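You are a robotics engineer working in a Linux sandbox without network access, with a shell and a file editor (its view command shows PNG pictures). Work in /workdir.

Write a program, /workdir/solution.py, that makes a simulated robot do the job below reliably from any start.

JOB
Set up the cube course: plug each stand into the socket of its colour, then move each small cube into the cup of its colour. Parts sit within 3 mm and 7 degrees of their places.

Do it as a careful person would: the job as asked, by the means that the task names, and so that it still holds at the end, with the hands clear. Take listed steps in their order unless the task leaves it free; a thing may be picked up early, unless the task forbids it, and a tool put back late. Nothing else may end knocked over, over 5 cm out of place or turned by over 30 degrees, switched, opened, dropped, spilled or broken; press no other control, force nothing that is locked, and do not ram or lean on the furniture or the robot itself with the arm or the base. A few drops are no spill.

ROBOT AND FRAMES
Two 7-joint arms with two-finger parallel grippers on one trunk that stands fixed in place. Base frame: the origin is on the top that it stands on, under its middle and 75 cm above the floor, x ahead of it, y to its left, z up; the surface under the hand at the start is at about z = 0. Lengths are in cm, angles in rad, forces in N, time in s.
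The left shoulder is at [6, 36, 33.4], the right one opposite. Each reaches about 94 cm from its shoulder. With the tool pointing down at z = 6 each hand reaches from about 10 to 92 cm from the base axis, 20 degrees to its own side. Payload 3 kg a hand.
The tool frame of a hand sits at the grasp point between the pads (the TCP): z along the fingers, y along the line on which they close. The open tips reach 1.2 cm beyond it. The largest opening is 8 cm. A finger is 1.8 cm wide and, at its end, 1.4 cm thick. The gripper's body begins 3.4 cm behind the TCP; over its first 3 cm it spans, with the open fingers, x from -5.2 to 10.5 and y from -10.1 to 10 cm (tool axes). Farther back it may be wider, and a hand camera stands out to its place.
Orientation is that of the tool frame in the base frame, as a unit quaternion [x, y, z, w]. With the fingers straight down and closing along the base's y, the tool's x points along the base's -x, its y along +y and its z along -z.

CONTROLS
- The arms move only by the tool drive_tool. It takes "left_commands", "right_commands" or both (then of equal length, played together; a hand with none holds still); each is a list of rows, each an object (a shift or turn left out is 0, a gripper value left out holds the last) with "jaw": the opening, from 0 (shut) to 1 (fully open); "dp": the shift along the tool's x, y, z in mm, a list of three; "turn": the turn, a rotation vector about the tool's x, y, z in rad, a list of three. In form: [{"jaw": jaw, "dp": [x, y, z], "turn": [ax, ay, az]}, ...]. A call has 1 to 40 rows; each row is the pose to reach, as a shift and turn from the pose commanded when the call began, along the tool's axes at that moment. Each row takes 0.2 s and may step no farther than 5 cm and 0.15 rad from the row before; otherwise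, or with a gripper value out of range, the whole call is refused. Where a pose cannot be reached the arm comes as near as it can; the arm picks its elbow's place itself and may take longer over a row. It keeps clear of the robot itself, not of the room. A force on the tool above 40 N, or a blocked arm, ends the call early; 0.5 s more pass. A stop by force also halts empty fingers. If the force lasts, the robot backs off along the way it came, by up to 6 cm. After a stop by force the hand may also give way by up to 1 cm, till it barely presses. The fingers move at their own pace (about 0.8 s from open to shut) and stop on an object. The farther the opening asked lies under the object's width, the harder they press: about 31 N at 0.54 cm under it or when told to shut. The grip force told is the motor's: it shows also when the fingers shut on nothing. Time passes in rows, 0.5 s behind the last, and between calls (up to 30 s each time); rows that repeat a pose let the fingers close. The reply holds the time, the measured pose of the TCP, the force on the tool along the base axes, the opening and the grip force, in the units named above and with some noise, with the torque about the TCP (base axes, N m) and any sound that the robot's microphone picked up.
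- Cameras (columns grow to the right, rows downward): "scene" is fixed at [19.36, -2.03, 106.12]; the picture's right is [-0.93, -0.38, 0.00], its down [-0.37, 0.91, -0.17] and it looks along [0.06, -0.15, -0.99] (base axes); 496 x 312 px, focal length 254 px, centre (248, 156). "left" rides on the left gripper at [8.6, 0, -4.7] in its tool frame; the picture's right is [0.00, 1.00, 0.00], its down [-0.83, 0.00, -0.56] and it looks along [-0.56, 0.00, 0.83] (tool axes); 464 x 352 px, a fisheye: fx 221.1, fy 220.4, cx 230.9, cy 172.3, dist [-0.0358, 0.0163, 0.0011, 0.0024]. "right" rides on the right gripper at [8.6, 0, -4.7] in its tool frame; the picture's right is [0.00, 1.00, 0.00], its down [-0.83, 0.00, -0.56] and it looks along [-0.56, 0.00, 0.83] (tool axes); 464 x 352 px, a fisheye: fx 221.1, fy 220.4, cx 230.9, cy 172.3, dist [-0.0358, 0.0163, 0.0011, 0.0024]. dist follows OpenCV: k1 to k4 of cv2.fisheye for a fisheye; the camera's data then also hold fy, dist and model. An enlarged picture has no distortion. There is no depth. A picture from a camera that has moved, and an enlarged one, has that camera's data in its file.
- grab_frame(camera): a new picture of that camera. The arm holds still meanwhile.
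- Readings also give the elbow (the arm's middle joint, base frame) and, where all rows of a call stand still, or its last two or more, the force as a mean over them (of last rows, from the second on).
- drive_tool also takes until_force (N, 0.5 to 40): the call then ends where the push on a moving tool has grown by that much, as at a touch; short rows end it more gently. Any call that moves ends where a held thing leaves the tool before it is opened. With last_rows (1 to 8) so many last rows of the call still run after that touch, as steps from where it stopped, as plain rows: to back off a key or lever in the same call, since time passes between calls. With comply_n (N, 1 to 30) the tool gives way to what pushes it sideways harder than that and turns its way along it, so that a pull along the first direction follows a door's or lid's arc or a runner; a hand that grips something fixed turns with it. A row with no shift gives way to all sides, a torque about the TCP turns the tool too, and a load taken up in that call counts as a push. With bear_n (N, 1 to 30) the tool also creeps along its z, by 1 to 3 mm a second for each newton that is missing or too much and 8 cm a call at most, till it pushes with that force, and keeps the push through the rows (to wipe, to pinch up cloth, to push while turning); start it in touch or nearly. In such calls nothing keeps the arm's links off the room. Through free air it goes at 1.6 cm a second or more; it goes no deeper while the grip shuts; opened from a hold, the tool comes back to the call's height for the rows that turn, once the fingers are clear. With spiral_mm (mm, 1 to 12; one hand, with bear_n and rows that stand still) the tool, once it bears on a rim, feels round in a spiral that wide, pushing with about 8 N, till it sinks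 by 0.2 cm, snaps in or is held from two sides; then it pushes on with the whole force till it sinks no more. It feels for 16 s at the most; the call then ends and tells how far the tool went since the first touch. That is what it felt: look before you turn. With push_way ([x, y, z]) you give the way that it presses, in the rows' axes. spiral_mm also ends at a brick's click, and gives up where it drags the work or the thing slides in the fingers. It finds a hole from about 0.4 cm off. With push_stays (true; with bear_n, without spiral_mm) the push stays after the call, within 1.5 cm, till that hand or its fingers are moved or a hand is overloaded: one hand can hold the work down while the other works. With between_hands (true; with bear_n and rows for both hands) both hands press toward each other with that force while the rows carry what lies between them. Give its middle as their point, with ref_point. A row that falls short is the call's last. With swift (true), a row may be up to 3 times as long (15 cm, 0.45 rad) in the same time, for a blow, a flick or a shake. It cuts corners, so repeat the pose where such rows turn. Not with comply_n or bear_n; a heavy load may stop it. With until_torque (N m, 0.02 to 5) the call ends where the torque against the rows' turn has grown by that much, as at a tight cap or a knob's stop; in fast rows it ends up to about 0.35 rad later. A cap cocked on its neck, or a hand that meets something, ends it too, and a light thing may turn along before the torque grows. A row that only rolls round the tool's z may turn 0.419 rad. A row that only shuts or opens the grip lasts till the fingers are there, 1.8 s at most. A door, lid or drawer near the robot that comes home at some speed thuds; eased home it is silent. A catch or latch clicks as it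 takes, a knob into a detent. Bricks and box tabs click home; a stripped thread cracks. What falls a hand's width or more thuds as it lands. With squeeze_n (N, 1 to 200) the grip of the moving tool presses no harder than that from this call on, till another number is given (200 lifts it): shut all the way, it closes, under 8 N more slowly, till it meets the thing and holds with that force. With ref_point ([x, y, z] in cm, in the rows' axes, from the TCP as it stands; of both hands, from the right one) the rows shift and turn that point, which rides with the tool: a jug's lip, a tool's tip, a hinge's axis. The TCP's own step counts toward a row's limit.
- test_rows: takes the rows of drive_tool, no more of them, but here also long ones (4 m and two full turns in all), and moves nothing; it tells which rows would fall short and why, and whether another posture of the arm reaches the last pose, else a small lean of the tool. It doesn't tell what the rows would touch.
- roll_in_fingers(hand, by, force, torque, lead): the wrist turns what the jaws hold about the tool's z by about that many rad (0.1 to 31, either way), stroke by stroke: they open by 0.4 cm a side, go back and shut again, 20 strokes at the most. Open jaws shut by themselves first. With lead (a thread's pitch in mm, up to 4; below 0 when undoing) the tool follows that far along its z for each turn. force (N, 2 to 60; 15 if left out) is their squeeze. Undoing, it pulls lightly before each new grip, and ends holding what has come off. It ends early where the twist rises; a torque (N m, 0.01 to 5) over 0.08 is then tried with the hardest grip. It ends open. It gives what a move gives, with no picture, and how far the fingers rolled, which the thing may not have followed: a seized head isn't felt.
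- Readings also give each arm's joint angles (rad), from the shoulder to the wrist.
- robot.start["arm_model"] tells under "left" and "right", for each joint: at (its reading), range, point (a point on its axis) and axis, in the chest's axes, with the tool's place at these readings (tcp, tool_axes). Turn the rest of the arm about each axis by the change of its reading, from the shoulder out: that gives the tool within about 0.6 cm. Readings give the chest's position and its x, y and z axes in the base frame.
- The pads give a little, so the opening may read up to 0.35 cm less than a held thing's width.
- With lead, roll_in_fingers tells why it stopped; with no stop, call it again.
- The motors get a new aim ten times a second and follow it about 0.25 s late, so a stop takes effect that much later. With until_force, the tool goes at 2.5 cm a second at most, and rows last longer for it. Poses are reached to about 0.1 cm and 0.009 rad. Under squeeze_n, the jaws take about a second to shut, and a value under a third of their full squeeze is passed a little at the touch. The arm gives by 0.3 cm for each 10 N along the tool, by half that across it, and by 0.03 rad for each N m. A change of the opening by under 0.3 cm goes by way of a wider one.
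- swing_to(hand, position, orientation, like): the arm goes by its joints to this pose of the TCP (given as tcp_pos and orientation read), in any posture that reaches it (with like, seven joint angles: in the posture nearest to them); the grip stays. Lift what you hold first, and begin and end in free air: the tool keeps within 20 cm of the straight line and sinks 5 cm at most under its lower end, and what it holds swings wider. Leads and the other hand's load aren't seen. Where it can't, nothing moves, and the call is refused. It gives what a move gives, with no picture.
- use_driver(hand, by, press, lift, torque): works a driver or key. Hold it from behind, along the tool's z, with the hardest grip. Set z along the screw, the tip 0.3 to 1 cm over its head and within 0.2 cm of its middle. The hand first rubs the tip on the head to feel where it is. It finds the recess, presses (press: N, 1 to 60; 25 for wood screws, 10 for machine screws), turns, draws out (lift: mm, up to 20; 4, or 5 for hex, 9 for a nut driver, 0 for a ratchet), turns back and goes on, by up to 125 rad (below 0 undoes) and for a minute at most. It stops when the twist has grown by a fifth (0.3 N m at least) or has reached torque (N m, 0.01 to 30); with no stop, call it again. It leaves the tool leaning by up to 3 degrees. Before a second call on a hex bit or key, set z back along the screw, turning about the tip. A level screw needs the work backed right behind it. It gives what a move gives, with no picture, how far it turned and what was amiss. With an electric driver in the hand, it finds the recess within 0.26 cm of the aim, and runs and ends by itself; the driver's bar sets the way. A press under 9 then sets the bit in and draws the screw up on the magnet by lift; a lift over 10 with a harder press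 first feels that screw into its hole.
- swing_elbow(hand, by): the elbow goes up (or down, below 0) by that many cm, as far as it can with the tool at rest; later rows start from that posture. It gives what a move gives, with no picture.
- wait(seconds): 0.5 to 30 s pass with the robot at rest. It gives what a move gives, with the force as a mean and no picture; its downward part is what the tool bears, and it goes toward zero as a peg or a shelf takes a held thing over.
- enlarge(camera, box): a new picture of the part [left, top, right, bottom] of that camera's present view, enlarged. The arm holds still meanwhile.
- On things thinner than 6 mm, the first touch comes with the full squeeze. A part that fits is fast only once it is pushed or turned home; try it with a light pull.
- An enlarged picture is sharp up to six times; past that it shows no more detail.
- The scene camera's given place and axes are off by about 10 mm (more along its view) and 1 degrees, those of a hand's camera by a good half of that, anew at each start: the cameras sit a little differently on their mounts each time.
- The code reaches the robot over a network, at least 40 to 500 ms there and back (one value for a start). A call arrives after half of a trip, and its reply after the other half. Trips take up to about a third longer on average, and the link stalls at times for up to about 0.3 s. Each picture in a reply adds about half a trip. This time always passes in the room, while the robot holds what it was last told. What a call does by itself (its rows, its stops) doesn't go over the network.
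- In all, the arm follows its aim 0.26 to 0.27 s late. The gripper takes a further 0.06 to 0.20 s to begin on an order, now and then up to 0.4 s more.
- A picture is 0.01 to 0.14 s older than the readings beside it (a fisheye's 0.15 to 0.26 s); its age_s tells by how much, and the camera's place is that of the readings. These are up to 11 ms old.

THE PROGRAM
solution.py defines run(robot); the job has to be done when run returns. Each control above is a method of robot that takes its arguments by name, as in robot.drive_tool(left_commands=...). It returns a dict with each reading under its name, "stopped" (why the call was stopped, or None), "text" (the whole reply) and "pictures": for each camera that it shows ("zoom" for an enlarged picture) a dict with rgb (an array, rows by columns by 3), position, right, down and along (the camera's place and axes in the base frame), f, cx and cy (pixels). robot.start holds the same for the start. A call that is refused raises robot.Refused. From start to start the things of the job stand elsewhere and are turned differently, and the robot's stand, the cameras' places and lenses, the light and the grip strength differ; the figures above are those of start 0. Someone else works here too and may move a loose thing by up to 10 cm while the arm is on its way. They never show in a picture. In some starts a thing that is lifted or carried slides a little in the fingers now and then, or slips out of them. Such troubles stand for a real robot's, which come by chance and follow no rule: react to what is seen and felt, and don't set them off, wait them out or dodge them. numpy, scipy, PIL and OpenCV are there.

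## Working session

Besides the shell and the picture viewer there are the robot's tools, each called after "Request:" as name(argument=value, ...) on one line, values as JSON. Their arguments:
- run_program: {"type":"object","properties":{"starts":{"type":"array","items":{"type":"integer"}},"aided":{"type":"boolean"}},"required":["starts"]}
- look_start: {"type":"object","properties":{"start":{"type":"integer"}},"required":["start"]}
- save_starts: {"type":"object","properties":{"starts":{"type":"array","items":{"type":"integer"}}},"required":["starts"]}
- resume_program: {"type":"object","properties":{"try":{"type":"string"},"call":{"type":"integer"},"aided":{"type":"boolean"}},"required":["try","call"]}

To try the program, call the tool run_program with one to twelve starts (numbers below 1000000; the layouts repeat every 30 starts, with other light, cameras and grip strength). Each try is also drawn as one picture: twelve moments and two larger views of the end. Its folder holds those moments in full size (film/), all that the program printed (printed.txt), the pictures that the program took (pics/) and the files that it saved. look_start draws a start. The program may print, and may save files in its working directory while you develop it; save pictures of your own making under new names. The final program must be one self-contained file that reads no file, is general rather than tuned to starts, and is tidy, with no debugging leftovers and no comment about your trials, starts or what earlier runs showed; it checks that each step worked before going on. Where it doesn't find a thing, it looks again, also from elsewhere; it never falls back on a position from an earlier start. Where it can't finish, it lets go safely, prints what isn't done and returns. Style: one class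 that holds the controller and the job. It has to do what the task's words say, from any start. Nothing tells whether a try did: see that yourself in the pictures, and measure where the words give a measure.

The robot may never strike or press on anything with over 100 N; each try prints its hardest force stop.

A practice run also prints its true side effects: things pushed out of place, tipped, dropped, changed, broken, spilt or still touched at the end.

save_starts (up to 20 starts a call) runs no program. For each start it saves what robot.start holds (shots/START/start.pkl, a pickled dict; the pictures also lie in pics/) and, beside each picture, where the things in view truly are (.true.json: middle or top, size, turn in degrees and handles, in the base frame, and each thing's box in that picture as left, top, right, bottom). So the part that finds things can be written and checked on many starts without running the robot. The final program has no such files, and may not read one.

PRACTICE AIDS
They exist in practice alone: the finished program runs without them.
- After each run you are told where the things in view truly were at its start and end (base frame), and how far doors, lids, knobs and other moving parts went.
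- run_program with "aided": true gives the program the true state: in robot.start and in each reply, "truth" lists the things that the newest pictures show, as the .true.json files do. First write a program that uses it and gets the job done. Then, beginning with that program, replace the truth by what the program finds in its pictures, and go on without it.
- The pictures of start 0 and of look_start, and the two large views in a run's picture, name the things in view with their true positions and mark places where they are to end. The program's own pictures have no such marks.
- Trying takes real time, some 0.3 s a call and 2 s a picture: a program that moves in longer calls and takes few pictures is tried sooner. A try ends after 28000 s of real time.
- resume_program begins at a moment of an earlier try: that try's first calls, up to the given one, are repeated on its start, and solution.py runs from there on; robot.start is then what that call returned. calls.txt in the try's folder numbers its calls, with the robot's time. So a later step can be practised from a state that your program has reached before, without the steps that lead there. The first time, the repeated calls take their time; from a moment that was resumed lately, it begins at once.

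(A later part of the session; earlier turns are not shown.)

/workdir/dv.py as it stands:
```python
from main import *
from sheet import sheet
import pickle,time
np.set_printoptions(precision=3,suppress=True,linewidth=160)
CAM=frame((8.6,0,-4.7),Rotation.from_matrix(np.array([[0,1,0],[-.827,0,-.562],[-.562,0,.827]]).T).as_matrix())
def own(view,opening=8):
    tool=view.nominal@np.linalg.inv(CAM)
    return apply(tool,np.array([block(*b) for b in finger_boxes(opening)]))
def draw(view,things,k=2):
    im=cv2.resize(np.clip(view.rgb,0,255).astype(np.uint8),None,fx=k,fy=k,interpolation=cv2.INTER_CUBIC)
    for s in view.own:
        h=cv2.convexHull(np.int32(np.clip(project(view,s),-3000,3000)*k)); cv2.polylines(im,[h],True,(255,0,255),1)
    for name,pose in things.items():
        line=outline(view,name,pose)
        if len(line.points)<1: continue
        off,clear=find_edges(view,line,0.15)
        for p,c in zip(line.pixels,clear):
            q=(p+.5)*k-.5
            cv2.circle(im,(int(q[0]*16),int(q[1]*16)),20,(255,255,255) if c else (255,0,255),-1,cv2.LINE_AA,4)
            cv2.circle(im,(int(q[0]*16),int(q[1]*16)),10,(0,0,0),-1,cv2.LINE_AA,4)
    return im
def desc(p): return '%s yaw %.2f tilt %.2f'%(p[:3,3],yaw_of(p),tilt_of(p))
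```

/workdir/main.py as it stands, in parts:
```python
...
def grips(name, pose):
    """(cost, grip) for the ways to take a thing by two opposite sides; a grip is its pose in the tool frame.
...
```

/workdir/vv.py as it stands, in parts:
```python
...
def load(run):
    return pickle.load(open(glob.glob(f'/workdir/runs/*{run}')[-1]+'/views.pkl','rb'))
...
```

Request:
run_program(starts=[102,104,106,109,100,105])

```text
start 102: the program ran to its end; ended at 681 s after 376 calls; force stops 0; side effects: none; picture: runs/019_start102/film.png
truly, at the start (base frame, cm): small cube middle [43.7, -53.6, 2.0], turned -149.0 degrees; cube stand middle [45.3, -14.4, 3.0], turned -2.0 degrees; small cube middle [56.1, -44.0, 2.0], turned 95.0 degrees; cube stand middle [45.1, -20.8, 4.8], turned -92.0 degrees; small blue cube middle [38.3, -0.1, 2.2], turned -20.0 degrees; cube stand middle [44.9, -27.2, 3.6], turned 178.0 degrees; small cube middle [54.4, -50.5, 2.0], turned -89.0 degrees; cube stand middle [44.7, -33.6, 4.2], turned -2.0 degrees; small cube middle [54.8, -16.8, 2.0], turned 37.0 degrees; white jumper wire middle [52.1, -2.1, 0.3]; black jumper wire middle [52.3, -2.0, 0.3]; spare ribbon cable middle [51.5, -1.2, 0.3]; four-way jumper socket middle [60.7, -0.5, 0.3], turned -10.0 degrees; four-way jumper plug middle [44.5, -7.0, 0.1], turned -121.0 degrees; cube tray middle [32.0, -45.0, 1.0], turned -86.0 degrees; parts scale middle [32.5, -66.5, 0.9], turned -90.0 degrees
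truly, at the end (base frame, cm): small cube middle [24.6, -30.2, 3.4], turned 180.0 degrees; cube stand middle [24.6, -14.9, 3.6], turned 90.0 degrees; small cube middle [24.7, -14.9, 7.0], turned 180.0 degrees; cube stand middle [29.0, -22.5, 5.4], turned 0.0 degrees; small blue cube middle [29.0, -22.4, 10.6], turned 0.0 degrees; cube stand middle [33.4, -14.9, 4.2], turned -89.0 degrees; small cube middle [33.4, -14.8, 8.2], turned -179.0 degrees; cube stand middle [33.4, -30.1, 4.8], turned -90.0 degrees; small cube middle [33.5, -30.1, 9.4], turned 0.0 degrees; four-way jumper plug middle [44.5, -7.0, 0.1], turned -121.0 degrees; jumper pin middle [46.6, -7.4, 0.1], turned -101.0 degrees; jumper pin middle [47.3, -8.9, 0.1], turned -86.0 degrees; spare ribbon cable middle [51.5, -1.2, 0.3]; white jumper wire middle [52.1, -2.1, 0.3]; black jumper wire middle [52.3, -2.0, 0.3]; mini screwdriver middle [36.0, 13.1, 0.6], turned -106.0 degrees
truly, parts that move: parts scale tare button slides from 0 (shut) to 2 (open) mm: -0 at the start, -0 to -0 on the way, -0 at the end; coarse current knob turns from 0 (shut) to 270 (open) degrees: 27 at the start, 27 to 27 on the way, 27 at the end; coarse voltage knob turns from 0 (shut) to 270 (open) degrees: 40.5 at the start, 40.5 to 40.5 on the way, 40.5 at the end; fine current knob turns from 0 (shut) to 270 (open) degrees: 185 at the start, 185 to 185 on the way, 185 at the end; test key slides from 0 (shut) to 2 (open) mm: -0 at the start, -0 to -0 on the way, -0 at the end
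SETUP on plate ('green', 'cube')
Setback: the blue stand is not between the fingers.
t 680 real 1230 cpu 93 views 77 attempts [3, 1, 1, 1, 2, 1, 2, 1, 1]

start 104: the program ran to its end; ended at 656 s after 393 calls; force stops 0; side effects: none; picture: runs/019_start104/film.png
truly, at the start (base frame, cm): small cube middle [56.9, -48.3, 2.0], turned -79.0 degrees; cube stand middle [36.1, -6.5, 2.4], turned 3.0 degrees; small cube middle [46.2, -4.7, 2.0], turned 162.0 degrees; cube stand middle [37.9, -16.5, 4.8], turned -90.0 degrees; small blue cube middle [36.2, 4.2, 2.3], turned -64.0 degrees; cube stand middle [37.8, -22.9, 3.6], turned 180.0 degrees; small cube middle [41.2, -45.2, 2.0], turned -38.0 degrees; cube stand middle [37.8, -29.3, 4.2], turned 0.0 degrees; small cube middle [49.4, -42.3, 2.0], turned -62.0 degrees; link wire middle [70.2, -9.9, 1.7]; four-way jumper socket middle [55.7, 4.5, 0.3], turned -10.0 degrees; pliers middle [49.7, -62.7, 0.8], turned -30.0 degrees; parts scale middle [27.5, -61.5, 0.9], turned -90.0 degrees; white jumper wire middle [47.1, 2.9, 0.3]; jumper pin middle [42.3, -3.9, 0.1], turned -86.0 degrees; black jumper wire middle [47.3, 3.0, 0.3]
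truly, at the end (base frame, cm): small cube middle [19.6, -25.1, 3.4], turned 0.0 degrees; cube stand middle [19.6, -9.9, 3.6], turned 90.0 degrees; small cube middle [19.6, -9.9, 7.0], turned -180.0 degrees; cube stand middle [24.0, -17.5, 5.4], turned 0.0 degrees; small blue cube middle [24.0, -17.5, 10.6], turned -180.0 degrees; cube stand middle [28.4, -9.9, 4.2], turned -90.0 degrees; small cube middle [28.4, -9.8, 8.2], turned 0.0 degrees; cube stand middle [28.4, -25.1, 4.8], turned -90.0 degrees; small cube middle [28.5, -25.2, 9.4], turned -90.0 degrees; jumper pin middle [42.3, -3.9, 0.1], turned -86.0 degrees; jumper pin middle [41.6, -2.4, 0.1], turned -101.0 degrees; four-way jumper plug middle [39.5, -2.0, 0.1], turned -121.0 degrees; white jumper wire middle [47.1, 2.9, 0.3]; black jumper wire middle [47.3, 3.0, 0.3]; spare ribbon cable middle [46.5, 3.8, 0.3]; stand holder middle [37.8, -19.7, 0.7], turned -90.0 degrees
truly, parts that move: parts scale tare button slides from 0 (shut) to 2 (open) mm: -0 at the start, -0 to -0 on the way, -0 at the end; coarse current knob turns from 0 (shut) to 270 (open) degrees: 27 at the start, 27 to 27 on the way, 27 at the end; coarse voltage knob turns from 0 (shut) to 270 (open) degrees: 40.5 at the start, 40.5 to 40.5 on the way, 40.5 at the end; fine current knob turns from 0 (shut) to 270 (open) degrees: 185 at the start, 185 to 185 on the way, 185 at the end; fine voltage knob turns from 0 (shut) to 270 (open) degrees: 94.5 at the start, 94.5 to 94.5 on the way, 94.5 at the end; test key slides from 0 (shut) to 2 (open) mm: -0 at the start, -0 to -0 on the way, -0 at the end; tester contact slides from 0 (shut) to 3 (open) mm: -0 at the start, -0 to -0 on the way, -0 at the end
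SETUP on plate ('blue', 'cube')
t 656 real 1252 cpu 98 views 82 attempts [4, 1, 1, 1, 2, 1, 1, 1, 2]

start 106: the program ran to its end; ended at 551 s after 323 calls; force stops 0; side effects: none; picture: runs/019_start106/film.png
truly, at the start (base frame, cm): small cube middle [37.2, -40.3, 2.0], turned 177.0 degrees; cube stand middle [38.9, -10.3, 3.0], turned -3.0 degrees; small cube middle [48.1, -36.4, 2.0], turned 154.0 degrees; cube stand middle [38.6, -16.7, 4.8], turned -93.0 degrees; small blue cube middle [30.2, 3.1, 2.2], turned 67.0 degrees; cube stand middle [38.2, -23.1, 3.6], turned 177.0 degrees; small cube middle [46.1, -9.7, 2.0], turned 114.0 degrees; cube stand middle [37.8, -29.5, 4.2], turned -3.0 degrees; small cube middle [49.1, -51.0, 2.0], turned -44.0 degrees; cube tray middle [27.0, -40.0, 1.0], turned -86.0 degrees; parts scale middle [27.5, -61.5, 0.9], turned -90.0 degrees; pliers middle [49.7, -62.7, 0.8], turned -30.0 degrees; link wire middle [70.2, -9.9, 1.7]; four-way jumper socket middle [55.7, 4.5, 0.3], turned -10.0 degrees; penlight cell middle [60.1, -40.0, 0.7], turned -85.0 degrees; parts scale tare button middle [18.9, -67.0, 1.9], slid to -0.0 (shut 0.0, open 0.2)
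truly, at the end (base frame, cm): small cube middle [19.7, -25.1, 3.4], turned -180.0 degrees; cube stand middle [19.7, -9.9, 3.6], turned -90.0 degrees; small cube middle [19.6, -9.9, 7.0], turned 180.0 degrees; cube stand middle [24.1, -17.5, 5.4], turned -90.0 degrees; small blue cube middle [24.0, -17.5, 10.6], turned 90.0 degrees; cube stand middle [28.5, -9.9, 4.2], turned -90.0 degrees; small cube middle [28.5, -9.8, 8.2], turned 90.0 degrees; cube stand middle [28.5, -25.0, 4.8], turned -90.0 degrees; small cube middle [28.6, -24.9, 9.4], turned -90.0 degrees; jumper pin middle [42.3, -3.9, 0.1], turned -86.0 degrees; jumper pin middle [41.6, -2.4, 0.1], turned -101.0 degrees; four-way jumper plug middle [39.5, -2.0, 0.1], turned -121.0 degrees; white jumper wire middle [47.1, 2.9, 0.3]; black jumper wire middle [47.3, 3.0, 0.3]; spare ribbon cable middle [46.5, 3.8, 0.3]; stand holder middle [38.4, -19.9, 0.7], turned -93.0 degrees
truly, parts that move: parts scale tare button slides from 0 (shut) to 2 (open) mm: -0 at the start, -0 to -0 on the way, -0 at the end; fine current knob turns from 0 (shut) to 270 (open) degrees: 185 at the start, 185 to 185 on the way, 185 at the end; test key slides from 0 (shut) to 2 (open) mm: -0 at the start, -0 to -0 on the way, -0 at the end; tester contact slides from 0 (shut) to 3 (open) mm: -0 at the start, -0 to -0 on the way, -0 at the end
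SETUP invert ('red', 'stand')
SETUP failed AttributeError("'NoneType' object has no attribute 'name'")
Setback: the red stand can't be put down as it is held.
t 551 real 1020 cpu 61 views 65 attempts [1, 1, 1, 2, 1, 1, 1, 1, 1]

start 109: the program ran to its end; ended at 637 s after 378 calls; force stops 0; side effects: none; picture: runs/019_start109/film.png
truly, at the start (base frame, cm): small cube middle [66.3, -47.7, 2.0], turned 26.0 degrees; cube stand middle [39.9, -9.7, 3.0], turned -5.0 degrees; small cube middle [39.0, -43.4, 2.0], turned 82.0 degrees; cube stand middle [39.3, -16.0, 4.8], turned -95.0 degrees; small blue cube middle [16.7, 5.0, 2.2], turned -152.0 degrees; cube stand middle [38.6, -22.4, 3.6], turned 175.0 degrees; small cube middle [50.6, -52.3, 2.0], turned 22.0 degrees; cube stand middle [38.0, -28.8, 4.2], turned -5.0 degrees; small cube middle [49.3, -30.6, 2.0], turned 131.0 degrees; white jumper wire middle [47.1, 2.9, 0.3]; black jumper wire middle [47.3, 3.0, 0.3]; four-way jumper plug middle [39.5, -2.0, 0.1], turned -121.0 degrees; spare ribbon cable middle [46.5, 3.8, 0.3]; four-way jumper socket middle [55.7, 4.5, 0.3], turned -10.0 degrees; stand holder middle [38.9, -19.2, 0.7], turned -95.0 degrees; link wire middle [70.2, -9.9, 1.7]
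truly, at the end (base frame, cm): small cube middle [19.6, -25.0, 3.4], turned 90.0 degrees; cube stand middle [19.6, -9.9, 3.6], turned 90.0 degrees; small cube middle [19.6, -9.9, 7.0], turned 180.0 degrees; cube stand middle [23.9, -17.4, 5.4], turned -90.0 degrees; small blue cube middle [23.8, -17.4, 10.6], turned -90.0 degrees; cube stand middle [28.4, -9.9, 4.2], turned -90.0 degrees; small cube middle [28.4, -9.8, 8.2], turned 0.0 degrees; cube stand middle [28.4, -25.1, 4.8], turned -90.0 degrees; small cube middle [28.3, -25.1, 9.4], turned 90.0 degrees; jumper pin middle [42.3, -3.9, 0.1], turned -86.0 degrees; jumper pin middle [41.6, -2.4, 0.1], turned -101.0 degrees; four-way jumper plug middle [39.5, -2.0, 0.1], turned -121.0 degrees; white jumper wire middle [47.1, 2.9, 0.3]; black jumper wire middle [47.3, 3.0, 0.3]; spare ribbon cable middle [46.5, 3.8, 0.3]; stand holder middle [38.9, -19.2, 0.7], turned -95.0 degrees
truly, parts that move: parts scale tare button slides from 0 (shut) to 2 (open) mm: -0 at the start, -0 to -0 on the way, -0 at the end; coarse current knob turns from 0 (shut) to 270 (open) degrees: 27 at the start, 27 to 27 on the way, 27 at the end; coarse voltage knob turns from 0 (shut) to 270 (open) degrees: 40.5 at the start, 40.5 to 40.5 on the way, 40.5 at the end; fine current knob turns from 0 (shut) to 270 (open) degrees: 185 at the start, 185 to 185 on the way, 185 at the end; fine voltage knob turns from 0 (shut) to 270 (open) degrees: 94.5 at the start, 94.5 to 94.5 on the way, 94.5 at the end; test key slides from 0 (shut) to 2 (open) mm: -0 at the start, -0 to -0 on the way, -0 at the end; tester contact slides from 0 (shut) to 3 (open) mm: -0 at the start, -0 to -0 on the way, -0 at the end
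SETUP on plate ('green', 'cube')
t 637 real 1176 cpu 91 views 76 attempts [2, 1, 1, 1, 2, 1, 2, 1, 1]

start 100: the program ran to its end; ended at 519 s after 308 calls; force stops 0; side effects: none; picture: runs/019_start100/film.png
truly, at the start (base frame, cm): small cube middle [52.6, -25.6, 2.0], turned -47.0 degrees; cube stand middle [41.0, -9.1, 2.4], turned -116.0 degrees; small cube middle [59.2, -53.3, 2.0], turned 98.0 degrees; cube stand middle [43.5, -21.3, 4.8], turned -90.0 degrees; small blue cube middle [42.5, 19.4, 2.3], turned 58.0 degrees; cube stand middle [43.5, -27.7, 3.6], turned -180.0 degrees; small cube middle [47.5, -42.7, 2.0], turned 133.0 degrees; cube stand middle [43.5, -34.1, 4.2], turned 0.0 degrees; small cube middle [50.8, -50.1, 2.0], turned -83.0 degrees; cube tray middle [32.0, -45.0, 1.0], turned -86.0 degrees; parts scale middle [32.5, -66.5, 0.9], turned -90.0 degrees; stand holder middle [43.5, -24.5, 0.7], turned -90.0 degrees; white jumper wire middle [52.1, -2.1, 0.3]; black jumper wire middle [52.3, -2.0, 0.3]; four-way jumper socket middle [60.7, -0.5, 0.3], turned -10.0 degrees; spare ribbon cable middle [51.5, -1.2, 0.3]
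truly, at the end (base frame, cm): small cube middle [24.6, -30.2, 3.4], turned -91.0 degrees; cube stand middle [24.6, -14.9, 3.6], turned -90.0 degrees; small cube middle [24.7, -14.8, 7.0], turned 180.0 degrees; cube stand middle [29.0, -22.6, 5.4], turned -90.0 degrees; small blue cube middle [29.1, -22.5, 10.6], turned 0.0 degrees; cube stand middle [33.5, -14.9, 4.2], turned -90.0 degrees; small cube middle [33.5, -14.9, 8.2], turned 180.0 degrees; cube stand middle [33.4, -30.1, 4.8], turned -90.0 degrees; small cube middle [33.4, -30.1, 9.4], turned -90.0 degrees; four-way jumper plug middle [44.5, -7.0, 0.1], turned -121.0 degrees; jumper pin middle [46.6, -7.4, 0.1], turned -101.0 degrees; jumper pin middle [47.3, -8.9, 0.1], turned -86.0 degrees; spare ribbon cable middle [51.5, -1.2, 0.3]; white jumper wire middle [52.1, -2.1, 0.3]; black jumper wire middle [52.3, -2.0, 0.3]; mini screwdriver middle [36.0, 13.1, 0.6], turned -106.0 degrees
truly, parts that move: parts scale tare button slides from 0 (shut) to 2 (open) mm: -0 at the start, -0 to -0 on the way, -0 at the end; coarse current knob turns from 0 (shut) to 270 (open) degrees: 27 at the start, 27 to 27 on the way, 27 at the end; coarse voltage knob turns from 0 (shut) to 270 (open) degrees: 40.5 at the start, 40.5 to 40.5 on the way, 40.5 at the end; fine current knob turns from 0 (shut) to 270 (open) degrees: 185 at the start, 185 to 185 on the way, 185 at the end; fine voltage knob turns from 0 (shut) to 270 (open) degrees: 94.5 at the start, 94.5 to 94.5 on the way, 94.5 at the end; test key slides from 0 (shut) to 2 (open) mm: -0 at the start, -0 to -0 on the way, -0 at the end
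SETUP invert ('red', 'stand')
SETUP failed RuntimeError('the red stand is not between the fingers')
t 518 real 959 cpu 57 views 63 attempts [1, 1, 1, 1, 1, 1, 1, 1, 1]

start 105: the program ran to its end; ended at 701 s after 382 calls; force stops 0; side effects: none; picture: runs/019_start105/film.png
truly, at the start (base frame, cm): small cube middle [45.7, -48.6, 2.0], turned 20.0 degrees; cube stand middle [33.5, -2.2, 2.4], turned -7.0 degrees; small cube middle [54.3, -50.9, 2.0], turned -167.0 degrees; cube stand middle [42.7, -14.3, 4.8], turned -89.0 degrees; small blue cube middle [30.1, 15.8, 2.2], turned 94.0 degrees; cube stand middle [42.8, -20.7, 3.6], turned -179.0 degrees; small cube middle [43.3, -38.2, 2.0], turned -132.0 degrees; cube stand middle [42.8, -27.1, 4.2], turned 1.0 degrees; small cube middle [52.1, -36.3, 2.0], turned 79.0 degrees; link wire middle [75.2, -9.9, 1.7]; marker pen middle [63.0, -26.0, 0.9], turned -65.0 degrees; four-way jumper socket middle [60.7, 4.5, 0.3], turned -10.0 degrees; jumper pin middle [47.3, -3.9, 0.1], turned -86.0 degrees; white jumper wire middle [52.1, 2.9, 0.3]; black jumper wire middle [52.3, 3.0, 0.3]; jumper pin middle [46.6, -2.4, 0.1], turned -101.0 degrees
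truly, at the end (base frame, cm): small cube middle [45.7, -48.6, 2.0], turned 20.0 degrees; cube stand middle [24.6, -9.9, 3.6], turned -90.0 degrees; small cube middle [54.3, -50.9, 2.0], turned -167.0 degrees; cube stand middle [34.9, -12.2, 3.1], turned 112.0 degrees; small blue cube middle [30.1, 15.8, 2.2], turned 94.0 degrees; cube stand middle [33.4, -9.9, 4.2], turned -90.0 degrees; small cube middle [43.3, -38.2, 2.0], turned -132.0 degrees; cube stand middle [33.4, -25.1, 4.8], turned -90.0 degrees; small cube middle [52.1, -36.3, 2.0], turned 79.0 degrees; four-way jumper plug middle [44.5, -2.0, 0.1], turned -121.0 degrees; jumper pin middle [46.6, -2.4, 0.1], turned -101.0 degrees; jumper pin middle [47.3, -3.9, 0.1], turned -86.0 degrees; white jumper wire middle [52.1, 2.9, 0.3]; stand holder middle [42.7, -17.5, 0.7], turned -89.0 degrees; spare ribbon cable middle [51.5, 3.8, 0.3]; black jumper wire middle [52.3, 3.0, 0.3]
truly, parts that move: parts scale tare button slides from 0 (shut) to 2 (open) mm: -0 at the start, -0 to -0 on the way, -0 at the end; test key slides from 0 (shut) to 2 (open) mm: -0 at the start, -0 to -0 on the way, -0 at the end
SETUP invert ('blue', 'stand')
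SETUP result [63.57 -2.38  0.12] y45.3 t0.5 tilt 180
Setback: the blue stand can't be put down as it is held.
Setback: the blue stand is not between the fingers.
Setback: the blue stand is not between the fingers.
Setback: the blue stand is not between the fingers.
Setback: there is no way to take the blue stand.
Setback: there is no way to take the blue stand.
Setback: there is no way to take the blue stand.
Setback: there is no way to take the blue stand.
Setback: there is no way to take the blue stand.
Setback: there is no way to take the blue stand.
Setback: there is no way to take the blue stand.
Setback: there is no way to take the blue stand.
Not done: the blue stand is not in its place.
Not done: the white cube is not in its place.
Not done: the red cube is not in its place.
Not done: the green cube is not in its place.
Not done: the yellow cube is not in its place.
Not done: the blue cube is not in its place.
t 700 real 1188 cpu 77 views 85 attempts [14, 2, 1, 1, 0, 0, 0, 0, 0]
```

```bash
cd /workdir && awk '/======== JOB/{f=1} f' runs/019_start105/log.txt | grep -v "test:" | cut -c1-210 | grep -E '^ *(>move|>pick|>place|!!|>put|>dig|>release|locate|grip|<choose|>hover|<hover|.*SOUND|.*STOP|track|>recover)' | head -120
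```

```text
 locate bs [26, 27, 31, 32] ev 0.80 [63.75 -2.34 -0.09] y45.3 t0.6 0.4s
 locate ys [26, 27, 31, 32] ev 0.95 [ 42.87 -27.14   7.82] y90.8 t0.2 0.8s
 locate gs [26, 27, 31, 32] ev 0.84 [ 42.86 -20.81   6.55] y-89.2 t0.1 1.3s
 locate rs [26, 27, 31, 32] ev 0.80 [33.54 -2.32  4.7 ] y82.9 t0.2 2.8s
 locate wc [26, 27, 31, 32] ev 1.00 [ 45.77 -48.67   4.14] y18.4 t0.2 0.3s
 locate rc [26, 27, 31, 32] ev 0.86 [ 54.41 -50.92   4.07] y10.5 t0.1 0.3s
 locate gc [26, 27, 31, 32] ev 1.02 [ 43.4  -38.26   4.  ] y48.0 t0.1 0.3s
 locate yc [26, 27, 31, 32] ev 1.05 [ 52.13 -36.28   4.06] y79.1 t0.1 0.5s
 locate bc [26, 27, 31, 32] ev 0.37 [30.04 15.77  4.49] y3.9 t0.1 0.2s
>move bs
 >put_aside bs
  <choose plan(right c35.7 drop0.00 grip[3.7  0.   6.76] pick [63.59 -2.39  7.61] y45.5 t29.8 place [55.25 -9.05  6.03] y90.0 t30.0)
  >pick plan(right c35.7 drop0.00 grip[3.7  0.   6.76] pick [63.59 -2.39  7.61] y45.5 t29.8 place [55.25 -9.05  6.03] y90.0 t30.0)
   track bs  [63.62 -2.34 -0.16] y44.9 t0.4 moved [-0.13 -0.   -0.07] 0.5 score 0.97/1.00 
  >place [144]
   >hover_over [144]
   <hover_over plan(right c32.8 drop0.00 grip[3.81 0.   6.72] pick - place [55.25 -8.99  5.95] y90.0 t29.9)
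   grip [3.84 0.04 6.57] change [ 0.03  0.04 -0.15] [ 0.05 -0.21  0.03] score 0.99/0.97  | base [0. 0. 0.] 0.00 score 0.00/0.00
    #144 drive t293 {'until_force': 3} [55.32 -9.02  5.79] y89.9 t30.2 F [0.5, 0.1, -0.5] w 2.16 j3 0.12 STOP stopped in row 1 (right hand): the force on the tool changed by as much as was asked; the  
   >release [ 55.25 -15.64   2.02] y90.0 t60.0
    track bs LOST [ 55.42 -14.9    2.04] y94.0 t60.0 moved [ 0.17  0.74 -0.01] 4.0 score 0.15/1.00 
    locate bs [36] ev 0.39 [ 55.04 -14.29   2.55] y88.1 t79.3 0.1s
>move bs
 <choose plan(right c9.5 drop0.00 grip[ 0.61  0.   -0.  ] pick [ 55.06 -13.72   2.75] y87.8 t19.3 place [ 29.02 -17.19   9.14] y90.1 t60.0)
 >pick plan(right c9.5 drop0.00 grip[ 0.61  0.   -0.  ] pick [ 55.06 -13.72   2.75] y87.8 t19.3 place [ 29.02 -17.19   9.14] y90.1 t60.0)
  track bs LOST [ 55.03 -14.37   2.55] y87.9 t79.3 moved [-0.01 -0.07 -0.  ] 0.2 score 0.12/1.00 
  locate bs [37] ev 0.00 None 0.8s
 locate bs [37, 38] ev 0.06 [ 55.03 -14.32   2.52] y87.8 t79.4 1.9s
 locate bs [37, 38, 39] ev 0.43 [ 55.04 -14.27   2.49] y-92.2 t79.5 3.8s
>move bs
 <choose plan(left c11.1 drop0.00 grip[-0.97  0.    0.52] pick [ 55.06 -13.6    3.37] y-92.4 t24.5 place [ 29.02 -16.51   9.16] y-89.9 t55.0)
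 >pick plan(left c11.1 drop0.00 grip[-0.97  0.    0.52] pick [ 55.06 -13.6    3.37] y-92.4 t24.5 place [ 29.02 -16.51   9.16] y-89.9 t55.0)
  track bs  [ 55.04 -14.25   2.58] y-92.3 t80.1 moved [0.   0.01 0.09] 0.6 score 0.97/1.00 
 >place [4] cp
  >hover_over [4]
  <hover_over plan(left c7.0 drop0.00 grip[-0.95 -0.    0.4 ] pick - place [ 29.02 -16.63   9.12] y-89.9 t54.9)
  grip [-0.94  0.01  0.37] change [ 0.    0.01 -0.03] [ 0.17 -0.92 -0.51] score 0.99/0.87  | base [-0.06  0.06  0.  ] 0.29 score 0.86/0.61
  >hover_over [4]
   !! RuntimeError("the blue stand can't be put down as it is held")
  !! RuntimeError("the blue stand can't be put down as it is held")
 !! RuntimeError("the blue stand can't be put down as it is held")
>recover
 >place [144]
  >hover_over [144]
  <hover_over plan(left c17.3 drop0.00 grip[-0.94  0.01  0.37] pick - place [59.99 -7.95  3.31] y-90.5 t26.0)
  grip [-0.92  0.02  0.35] change [ 0.03  0.   -0.02] [0.06 0.26 0.08] score 0.95/0.91  | base [0. 0. 0.] 0.00 score 0.00/0.00
   #188 drive t374 {'until_force': 3} [59.94 -7.98  3.38] y-90.4 t25.4 F [-0.5, 0.0, 1.0] w 4.73 j3 0.31 STOP stopped in row 1 (left hand): the force on the tool changed by as much as was asked; the c 
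  >release [60.   -8.64  2.56] y-90.0 t80.0
   track bs  [60.   -8.64  2.64] y-89.8 t80.2 moved [-0.   -0.01  0.06] 0.3 score 0.97/1.00 
>move bs
 <choose plan(left c9.4 drop0.00 grip[-0.54  0.   -0.1 ] pick [60.   -8.13  2.82] y-89.7 t30.2 place [ 29.02 -17.23   9.19] y-89.9 t50.0)
 >pick plan(left c9.4 drop0.00 grip[-0.54  0.   -0.1 ] pick [60.   -8.13  2.82] y-89.7 t30.2 place [ 29.02 -17.23   9.19] y-89.9 t50.0)
  track bs  [60.01 -8.65  2.62] y-89.9 t80.3 moved [ 0.01 -0.   -0.02] 0.2 score 0.96/1.00 
 >place [4] cp
  >hover_over [4]
  <hover_over plan(left c6.1 drop0.00 grip[-0.57  0.   -0.17] pick - place [ 29.02 -17.26   9.12] y-89.9 t49.8)
  grip [-0.53  0.01 -0.2 ] change [ 0.04  0.01 -0.02] [ 0.07 -1.49 -0.2 ] score 0.92/0.91  | base [-0.08  0.08  0.  ] 0.27 score 0.85/0.58
   #203 drive t400 {'until_force': 5} [ 29.01 -17.19  11.04] y-90.4 t48.0 F [-0.1, -0.5, -0.1] w 0.0 j3 0.69 STOP stopped in row 2 (left hand): the held thing left the tool; the commanded pose is now the  
   !! RuntimeError('the blue stand is not between the fingers')
  !! RuntimeError('the blue stand is not between the fingers')
 !! RuntimeError('the blue stand is not between the fingers')
>recover
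 locate bs [47] ev 0.24 [ 29.24 -24.61   4.31] y-113.4 t89.5 0.8s
 locate bs [47, 48] ev 0.61 [ 29.25 -24.54   4.43] y-76.1 t88.7 0.3s
>move ys
  track ys  [ 42.85 -27.08   7.87] y90.4 t0.2 moved [-0.01  0.06  0.05] 0.4 score 0.93/0.93 [ 1.19 -1.19]
 >put_aside bs
  <choose plan(left c15.5 drop0.00 grip[ 1.35 -0.    1.05] pick [ 28.78 -23.97   5.98] y91.5 t37.8 place [ 53.61 -12.25   7.86] y-179.9 t55.0)
  >pick plan(left c15.5 drop0.00 grip[ 1.35 -0.    1.05] pick [ 28.78 -23.97   5.98] y91.5 t37.8 place [ 53.61 -12.25   7.86] y-179.9 t55.0)
   track bs  [ 29.16 -24.64   4.31] y-77.1 t87.5 moved [-0.09 -0.1  -0.13] 1.4 score 0.94/0.99 
   !! RuntimeError('the blue stand is not between the fingers')
  !! RuntimeError('the blue stand is not between the fingers')
 !! RuntimeError('the blue stand is not between the fingers')
>recover
 locate bs [52] ev 0.26 [ 31.04 -21.36   4.13] y-54.9 t82.5 0.8s
 locate bs [52, 53] ev 0.68 [ 30.91 -21.23   3.87] y-55.5 t89.2 0.2s
>move ys
  track ys  [ 42.89 -27.09   7.86] y90.5 t0.1 moved [ 0.03 -0.   -0.01] 0.1 score 0.94/0.93 [ 1.22 -1.22]
 <choose plan(left c0.4 drop0.00 grip[ 0.   -0.   -0.35] pick [ 42.89 -27.09   7.51] y-89.5 t0.1 place [ 33.43 -25.09   8.11] y-179.9 t0.0)
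 >pick plan(left c0.4 drop0.00 grip[ 0.   -0.   -0.35] pick [ 42.89 -27.09   7.51] y-89.5 t0.1 place [ 33.43 -25.09   8.11] y-179.9 t0.0)
  track ys  [ 42.82 -27.11   7.86] y90.6 t0.4 moved [-0.06 -0.02 -0.  ] 0.4 score 0.95/1.00 [ 0.07 -0.07]
 >place [2] cp
  >hover_over [2]
  <hover_over plan(left c0.4 drop0.00 grip[ 0.08 -0.   -0.37] pick - place [ 33.35 -25.09   8.09] y-179.9 t0.3)
  grip [ 0.08  0.01 -0.38] change [-0.    0.01 -0.01] [ 0.1  -0.24 -0.51] score 0.95/0.85 [ 0.54 -0.54] | base [-0.05 -0.02  0.  ] 0.08 score 0.74/0.61
  >release [ 33.39 -25.1    8.46] y0.2 t0.0
   track ys  [ 33.49 -25.11   8.49] y0.3 t0.3 moved [ 0.1  -0.01  0.  ] 0.3 score 0.97/0.88 [0. 0.]
>move gs
  track gs  [ 42.79 -20.68   6.66] y-89.0 t0.3 moved [-0.06  0.12  0.12] 0.4 score 0.91/1.00 [ 0.88  0.37 -0.91 -0.34]
 <choose plan(left c0.5 drop0.00 grip[ 0.    0.   -0.35] pick [ 42.8  -20.69   6.31] y-179.0 t0.3 place [33.41 -9.89  6.91] y-89.9 t0.0)
 >pick plan(left c0.5 drop0.00 grip[ 0.    0.   -0.35] pick [ 42.8  -20.69   6.31] y-179.0 t0.3 place [33.41 -9.89  6.91] y-89.9 t0.0)
  track gs  [ 42.78 -20.74   6.71] y-89.8 t1.0 moved [-0.02 -0.05  0.05] 1.5 score 0.89/1.00 [ 0.15 -0.07 -0.01 -0.07]
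 >place [1] cp
  >hover_over [1]
  <hover_over plan(left c0.0 drop0.00 grip[ 0.05 -0.   -0.42] pick - place [33.41 -9.94  6.84] y-89.9 t0.1)
  grip [ 0.06  0.01 -0.36] change [0.01 0.01 0.06] [ 0.25 -0.22 -0.23] score 0.97/0.74 [ 0.23  0.17  0.07 -0.47] | base [-0.01  0.02  0.  ] 0.05 score 0.88/0.51
   #276 drive t557 {'until_force': 12} [33.44 -9.94  6.91] y-89.8 t0.4 F [0.3, -0.3, 1.4] w 4.71 j3 0.14 STOP stopped in row 2 (left hand): the force on the tool changed by as much as was asked; the c 
  >release [33.41 -9.88  7.27] y0.0 t0.0
   track gs  [33.45 -9.82  7.31] y0.3 t0.1 moved [0.04 0.06 0.02] 0.3 score 1.00/0.81 [ 0.    0.   -0.01  0.  ]
>move rs
  track rs  [33.54 -2.22  4.84] y83.6 t1.0 moved [0.   0.09 0.14] 1.1 score 0.97/1.00 [ 0.85 -0.85]
 <choose plan(left c0.4 drop0.00 grip[ 0.   -0.   -0.35] pick [33.54 -2.23  4.49] y-96.4 t1.0 place [24.61 -9.9   5.71] y-179.9 t0.0)
 >pick plan(left c0.4 drop0.00 grip[ 0.   -0.   -0.35] pick [33.54 -2.23  4.49] y-96.4 t1.0 place [24.61 -9.9   5.71] y-179.9 t0.0)
  track rs  [33.52 -2.17  4.86] y83.3 t0.3 moved [-0.02  0.06  0.01] 1.0 score 0.94/1.00 [ 0.26 -0.26]
 >place [2] cp
  >hover_over [2]
  <hover_over plan(left c0.4 drop0.00 grip[ 0.08  0.   -0.33] pick - place [24.53 -9.9   5.74] y-179.9 t0.2)
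  grip [ 0.03  0.02 -0.31] change [-0.05  0.02  0.02] [ 0.02 -0.49 -0.14] score 0.99/0.82 [ 0.38 -0.38] | base [-0.   -0.    0.01] 0.10 score 0.84/0.49
   #297 drive t594 {'until_force': 12} [24.59 -9.92  5.72] y179.7 t0.4 F [0.0, 0.1, 0.2] w 4.7 j3 0.40 STOP stopped in row 2 (left hand): the force on the tool changed by as much as was asked; the c 
  >release [24.62 -9.9   6.07] y-0.0 t0.0
   track rs  [24.66 -9.94  6.06] y-0.1 t0.4 moved [ 0.04 -0.04 -0.04] 0.4 score 0.95/0.87 [ 0.06 -0.06]
>move bs
 <choose plan(left c17.2 drop0.00 grip[ 0.81 -0.    1.63] pick [ 30.55 -20.69   5.58] y124.3 t5.8 place [ 27.32 -17.5    8.99] y-179.9 t85.0)
 >pick plan(left c17.2 drop0.00 grip[ 0.81 -0.    1.63] pick [ 30.55 -20.69   5.58] y124.3 t5.8 place [ 27.32 -17.5    8.99] y-179.9 t85.0)
  track bs  [ 30.9  -21.3    3.83] y-56.0 t89.6 moved [-0.01 -0.07 -0.04] 1.2 score 0.97/0.64 
 >place [4] cp
  >hover_over [4]
   #309 drive t616  [ 30.26 -20.66  14.57] y126.6 t0.3 F [-0.3, 0.4, 0.9] w 0.06 j3 0.63 STOP stopped in row 8 (left hand): the held thing left the tool; the commanded pose is now the  
   !! RuntimeError('the blue stand is not between the fingers')
  !! RuntimeError('the blue stand is not between the fingers')
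```

View /workdir/runs/019_start105/film.png

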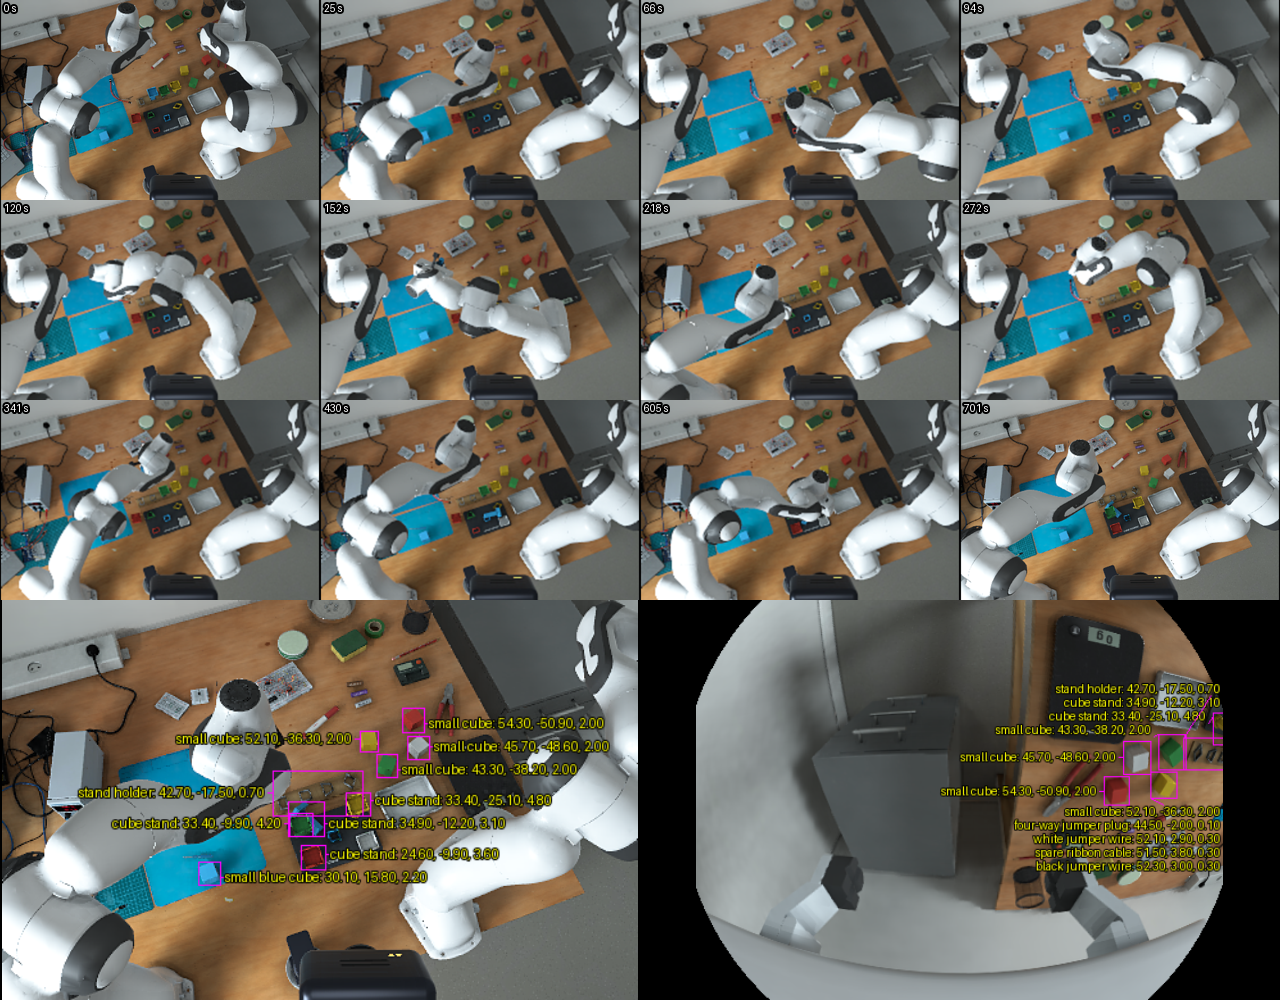

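```bash
cd /workdir && awk '/#309 drive/{f=1} f' runs/019_start105/log.txt | cut -c1-220 | head -60; echo ......; grep -n -A12 "#203 drive" runs/019_start105/log.txt | cut -c1-200 | head -5;  awk '/track bs  \[ 29.16/{f=1} f' runs/019_start105/log.txt | cut -c1-220 | head -12; awk '/grip \[-0.94  0.01  0.37\] change/{f=1} f' runs/019_start105/log.txt | cut -c1-320 | head -8
```

```text
   #309 drive t616  [ 30.26 -20.66  14.57] y126.6 t0.3 F [-0.3, 0.4, 0.9] w 0.06 j3 0.63 STOP stopped in row 8 (left hand): the held thing left the tool; the commanded pose is now the  
   >forget bs
   !! RuntimeError('the blue stand is not between the fingers')
  !! RuntimeError('the blue stand is not between the fingers')
 !! RuntimeError('the blue stand is not between the fingers')
>recover
 #310 drive t618  [ 30.25 -20.68  14.56] y126.6 t0.3 F [0.4, -0.3, 0.0] w 6.0 j3 0.63  
 #311 drive t619  [ 30.27 -20.63  15.57] y126.6 t0.3 F [-0.8, -0.6, 1.2] w 6.0 j3 0.64  
>search bs
 #313 drive t627  [ 31.04 -20.94  22.73] y-111.6 t10.0 F [0.5, 0.4, -0.8] w 8.0 j3 0.33  
 #314 LOOK view67 f244
 locate bs [67] ev 0.35 [ 38.55 -10.25   3.57] y65.4 t85.3 0.5s
>move bs
 >choose <generator object cheapest at 
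 >put_aside bs
  >resting_places bs
   #316 drive t632  [48.12 -9.84 28.62] y-93.7 t9.8 F [1.2, 0.3, -0.9] w 8.0 j3 0.21  
   #317 LOOK view68 f247
  <resting_places [144]
  >choose <generator object cheapest at 
 <put_aside False
>move bs
 >choose <generator object cheapest at 
 >put_aside bs
  >resting_places bs
   #319 drive t635  [48.11 -9.89 28.52] y-93.7 t9.9 F [-0.2, 0.0, 0.4] w 8.0 j3 0.21  
   #320 LOOK view69 f245
  <resting_places [144]
  >choose <generator object cheapest at 
 <put_aside False
 >dig_out bs
  >put_aside bs
   >resting_places bs
    #322 drive t638  [48.14 -9.76 28.53] y-93.8 t10.4 F [-0.3, -0.6, -0.6] w 8.0 j3 0.21  
    #323 LOOK view70 f247
   <resting_places [144]
   >choose <generator object cheapest at 
  <put_aside False
  !! RuntimeError('there is no way to take the blue stand')
 !! RuntimeError('there is no way to take the blue stand')
>recover
 #324 drive t640  [48.12 -9.82 28.63] y-93.8 t10.4 F [-0.1, 0.6, 0.1] w 8.0 j3 0.21  
 #325 drive t641  [48.14 -9.82 29.55] y-93.8 t10.4 F [0.8, -0.4, 0.2] w 8.0 j3 0.21  
>move bs
 >choose <generator object cheapest at 
 >put_aside bs
  >resting_places bs
   #327 drive t643  [48.16 -9.88 28.49] y-93.7 t9.9 F [0.1, 1.2, -0.2] w 8.0 j3 0.21  
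   #328 LOOK view71 f245
  <resting_places [144]
  >choose <generator object cheapest at 
 <put_aside False
 >dig_out bs
  >put_aside bs
   >resting_places bs
    #330 drive t646  [48.26 -9.92 28.61] y-93.7 t9.9 F [-0.5, -0.2, 0.3] w 8.0 j3 0.21  
    #331 LOOK view72 f247
   <resting_places [144]
   >choose <generator object cheapest at 
  <put_aside False
......
281:   #203 drive t400 {'until_force': 5} [ 29.01 -17.19  11.04] y-90.4 t48.0 F [-0.1, -0.5, -0.1] w 0.0 j3 0.69 STOP stopped in row 2 (left hand): the held thing left the tool; the commanded pose is 
282-   >forget bs
283-   !! RuntimeError('the blue stand is not between the fingers')
284-  !! RuntimeError('the blue stand is not between the fingers')
285- !! RuntimeError('the blue stand is not between the fingers')
   track bs  [ 29.16 -24.64   4.31] y-77.1 t87.5 moved [-0.09 -0.1  -0.13] 1.4 score 0.94/0.99 
   #226 drive t449  [ 28.68 -24.09   8.79] y91.4 t36.8 F [0.2, 0.0, -0.1] w 5.98 j3 0.83  
   #227 drive t452 {'until_force': 5} [ 28.68 -24.09   5.97] y90.9 t36.5 F [-0.5, -0.5, 2.3] w 6.03 j3 0.81  
   #228 drive t454  [ 28.66 -24.06   5.89] y90.9 t36.2 F [-0.2, -0.1, 0.5] w 0.01 j3 0.81  
   >forget bs
   !! RuntimeError('the blue stand is not between the fingers')
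  !! RuntimeError('the blue stand is not between the fingers')
 !! RuntimeError('the blue stand is not between the fingers')
>recover
 #229 drive t455  [ 28.66 -24.06   5.89] y90.9 t36.2 F [0.5, -0.6, 0.0] w 6.03 j3 0.81  
 #230 drive t458  [ 28.78 -24.08  15.01] y90.9 t36.2 F [-0.1, 0.2, 0.1] w 6.03 j3 0.88  
>search bs
  grip [-0.94  0.01  0.37] change [ 0.    0.01 -0.03] [ 0.17 -0.92 -0.51] score 0.99/0.87  | base [-0.06  0.06  0.  ] 0.29 score 0.86/0.61
  >lower [ 28.96 -16.58   9.12] y-90.6 t54.0 1.40 0.00
   #170 drive t349  [ 29.11 -16.42  14.19] y-90.1 t54.5 F [-0.3, 0.2, 0.0] w 4.73 j3 1.10  
   #171 drive t350 {'until_force': 5} [ 29.06 -16.49  13.46] y-90.6 t54.5 F [0.4, 1.0, 0.1] w 4.73 j3 1.09  
   #172 drive t351 {'until_force': 6} [ 28.98 -16.43  12.91] y-90.5 t54.3 F [0.3, 0.3, 0.4] w 4.73 j3 1.08  
   #173 drive t352 {'until_force': 6} [ 28.98 -16.45  12.63] y-91.0 t53.9 F [0.3, 0.1, -0.2] w 4.73 j3 1.07  
   #174 drive t354 {'until_force': 6} [ 28.97 -16.45  12.41] y-91.0 t53.9 F [0.1, 0.8, -0.3] w 4.73 j3 1.07  
   #175 drive t355 {'until_force': 12} [ 28.91 -16.42  12.  ] y-91.0 t53.7 F [-0.6, 0.1, 0.2] w 4.73 j3 1.06  
```

```bash
cd /workdir && cat vv.py; export OMP_NUM_THREADS=1; python vv.py 019_start105 67:b 68:b 69:b; python - <<'PY'
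import pickle,numpy as np
from main import *
np.set_printoptions(precision=2,suppress=True)
V=pickle.load(open('runs/019_start105/views.pkl','rb'))
P=V[-1]['after'][('blue','stand')]
print(P, len(list(grips(('blue','stand'),P))))
PY
```

```text
from dv import *
import sys,glob
def load(run):
    return pickle.load(open(glob.glob(f'/workdir/runs/*{run}')[-1]+'/views.pkl','rb'))
def mk(d,which='after'):
    pic={**d['pic'],'rgb':cv2.imdecode(d['pic']['rgb'],1)}
    v=make_view(pic,d['nominal'],np.linalg.inv(d['nominal'])@d['pose']); v.own=d['own']; v.things=dict(d[which]); v.held=d['held']; return v
if __name__=='__main__':
    V=load(sys.argv[1]); ims=[]
    for a in sys.argv[2:]:
        i,*c=a.split(':'); v=mk(V[int(i)]); im=draw(v,v.things); cv2.putText(im,i,(5,40),0,1.4,(255,0,255),3); ims.append(im)
        for k in c: ims.append(np.dstack([np.uint8(255*v.maps[...,[x[0] for x in COLOURS].index(k)])]*3))
    n=len(ims); sheet(ims,'v/s.png',min(n,3) if n!=4 else 2,640 if n<=6 else 500)
[[ -0.23  -0.43   0.87  38.55]
 [  0.56   0.68   0.48 -10.25]
 [ -0.8    0.6    0.08   3.57]
 [  0.     0.     0.     1.  ]] 0
```

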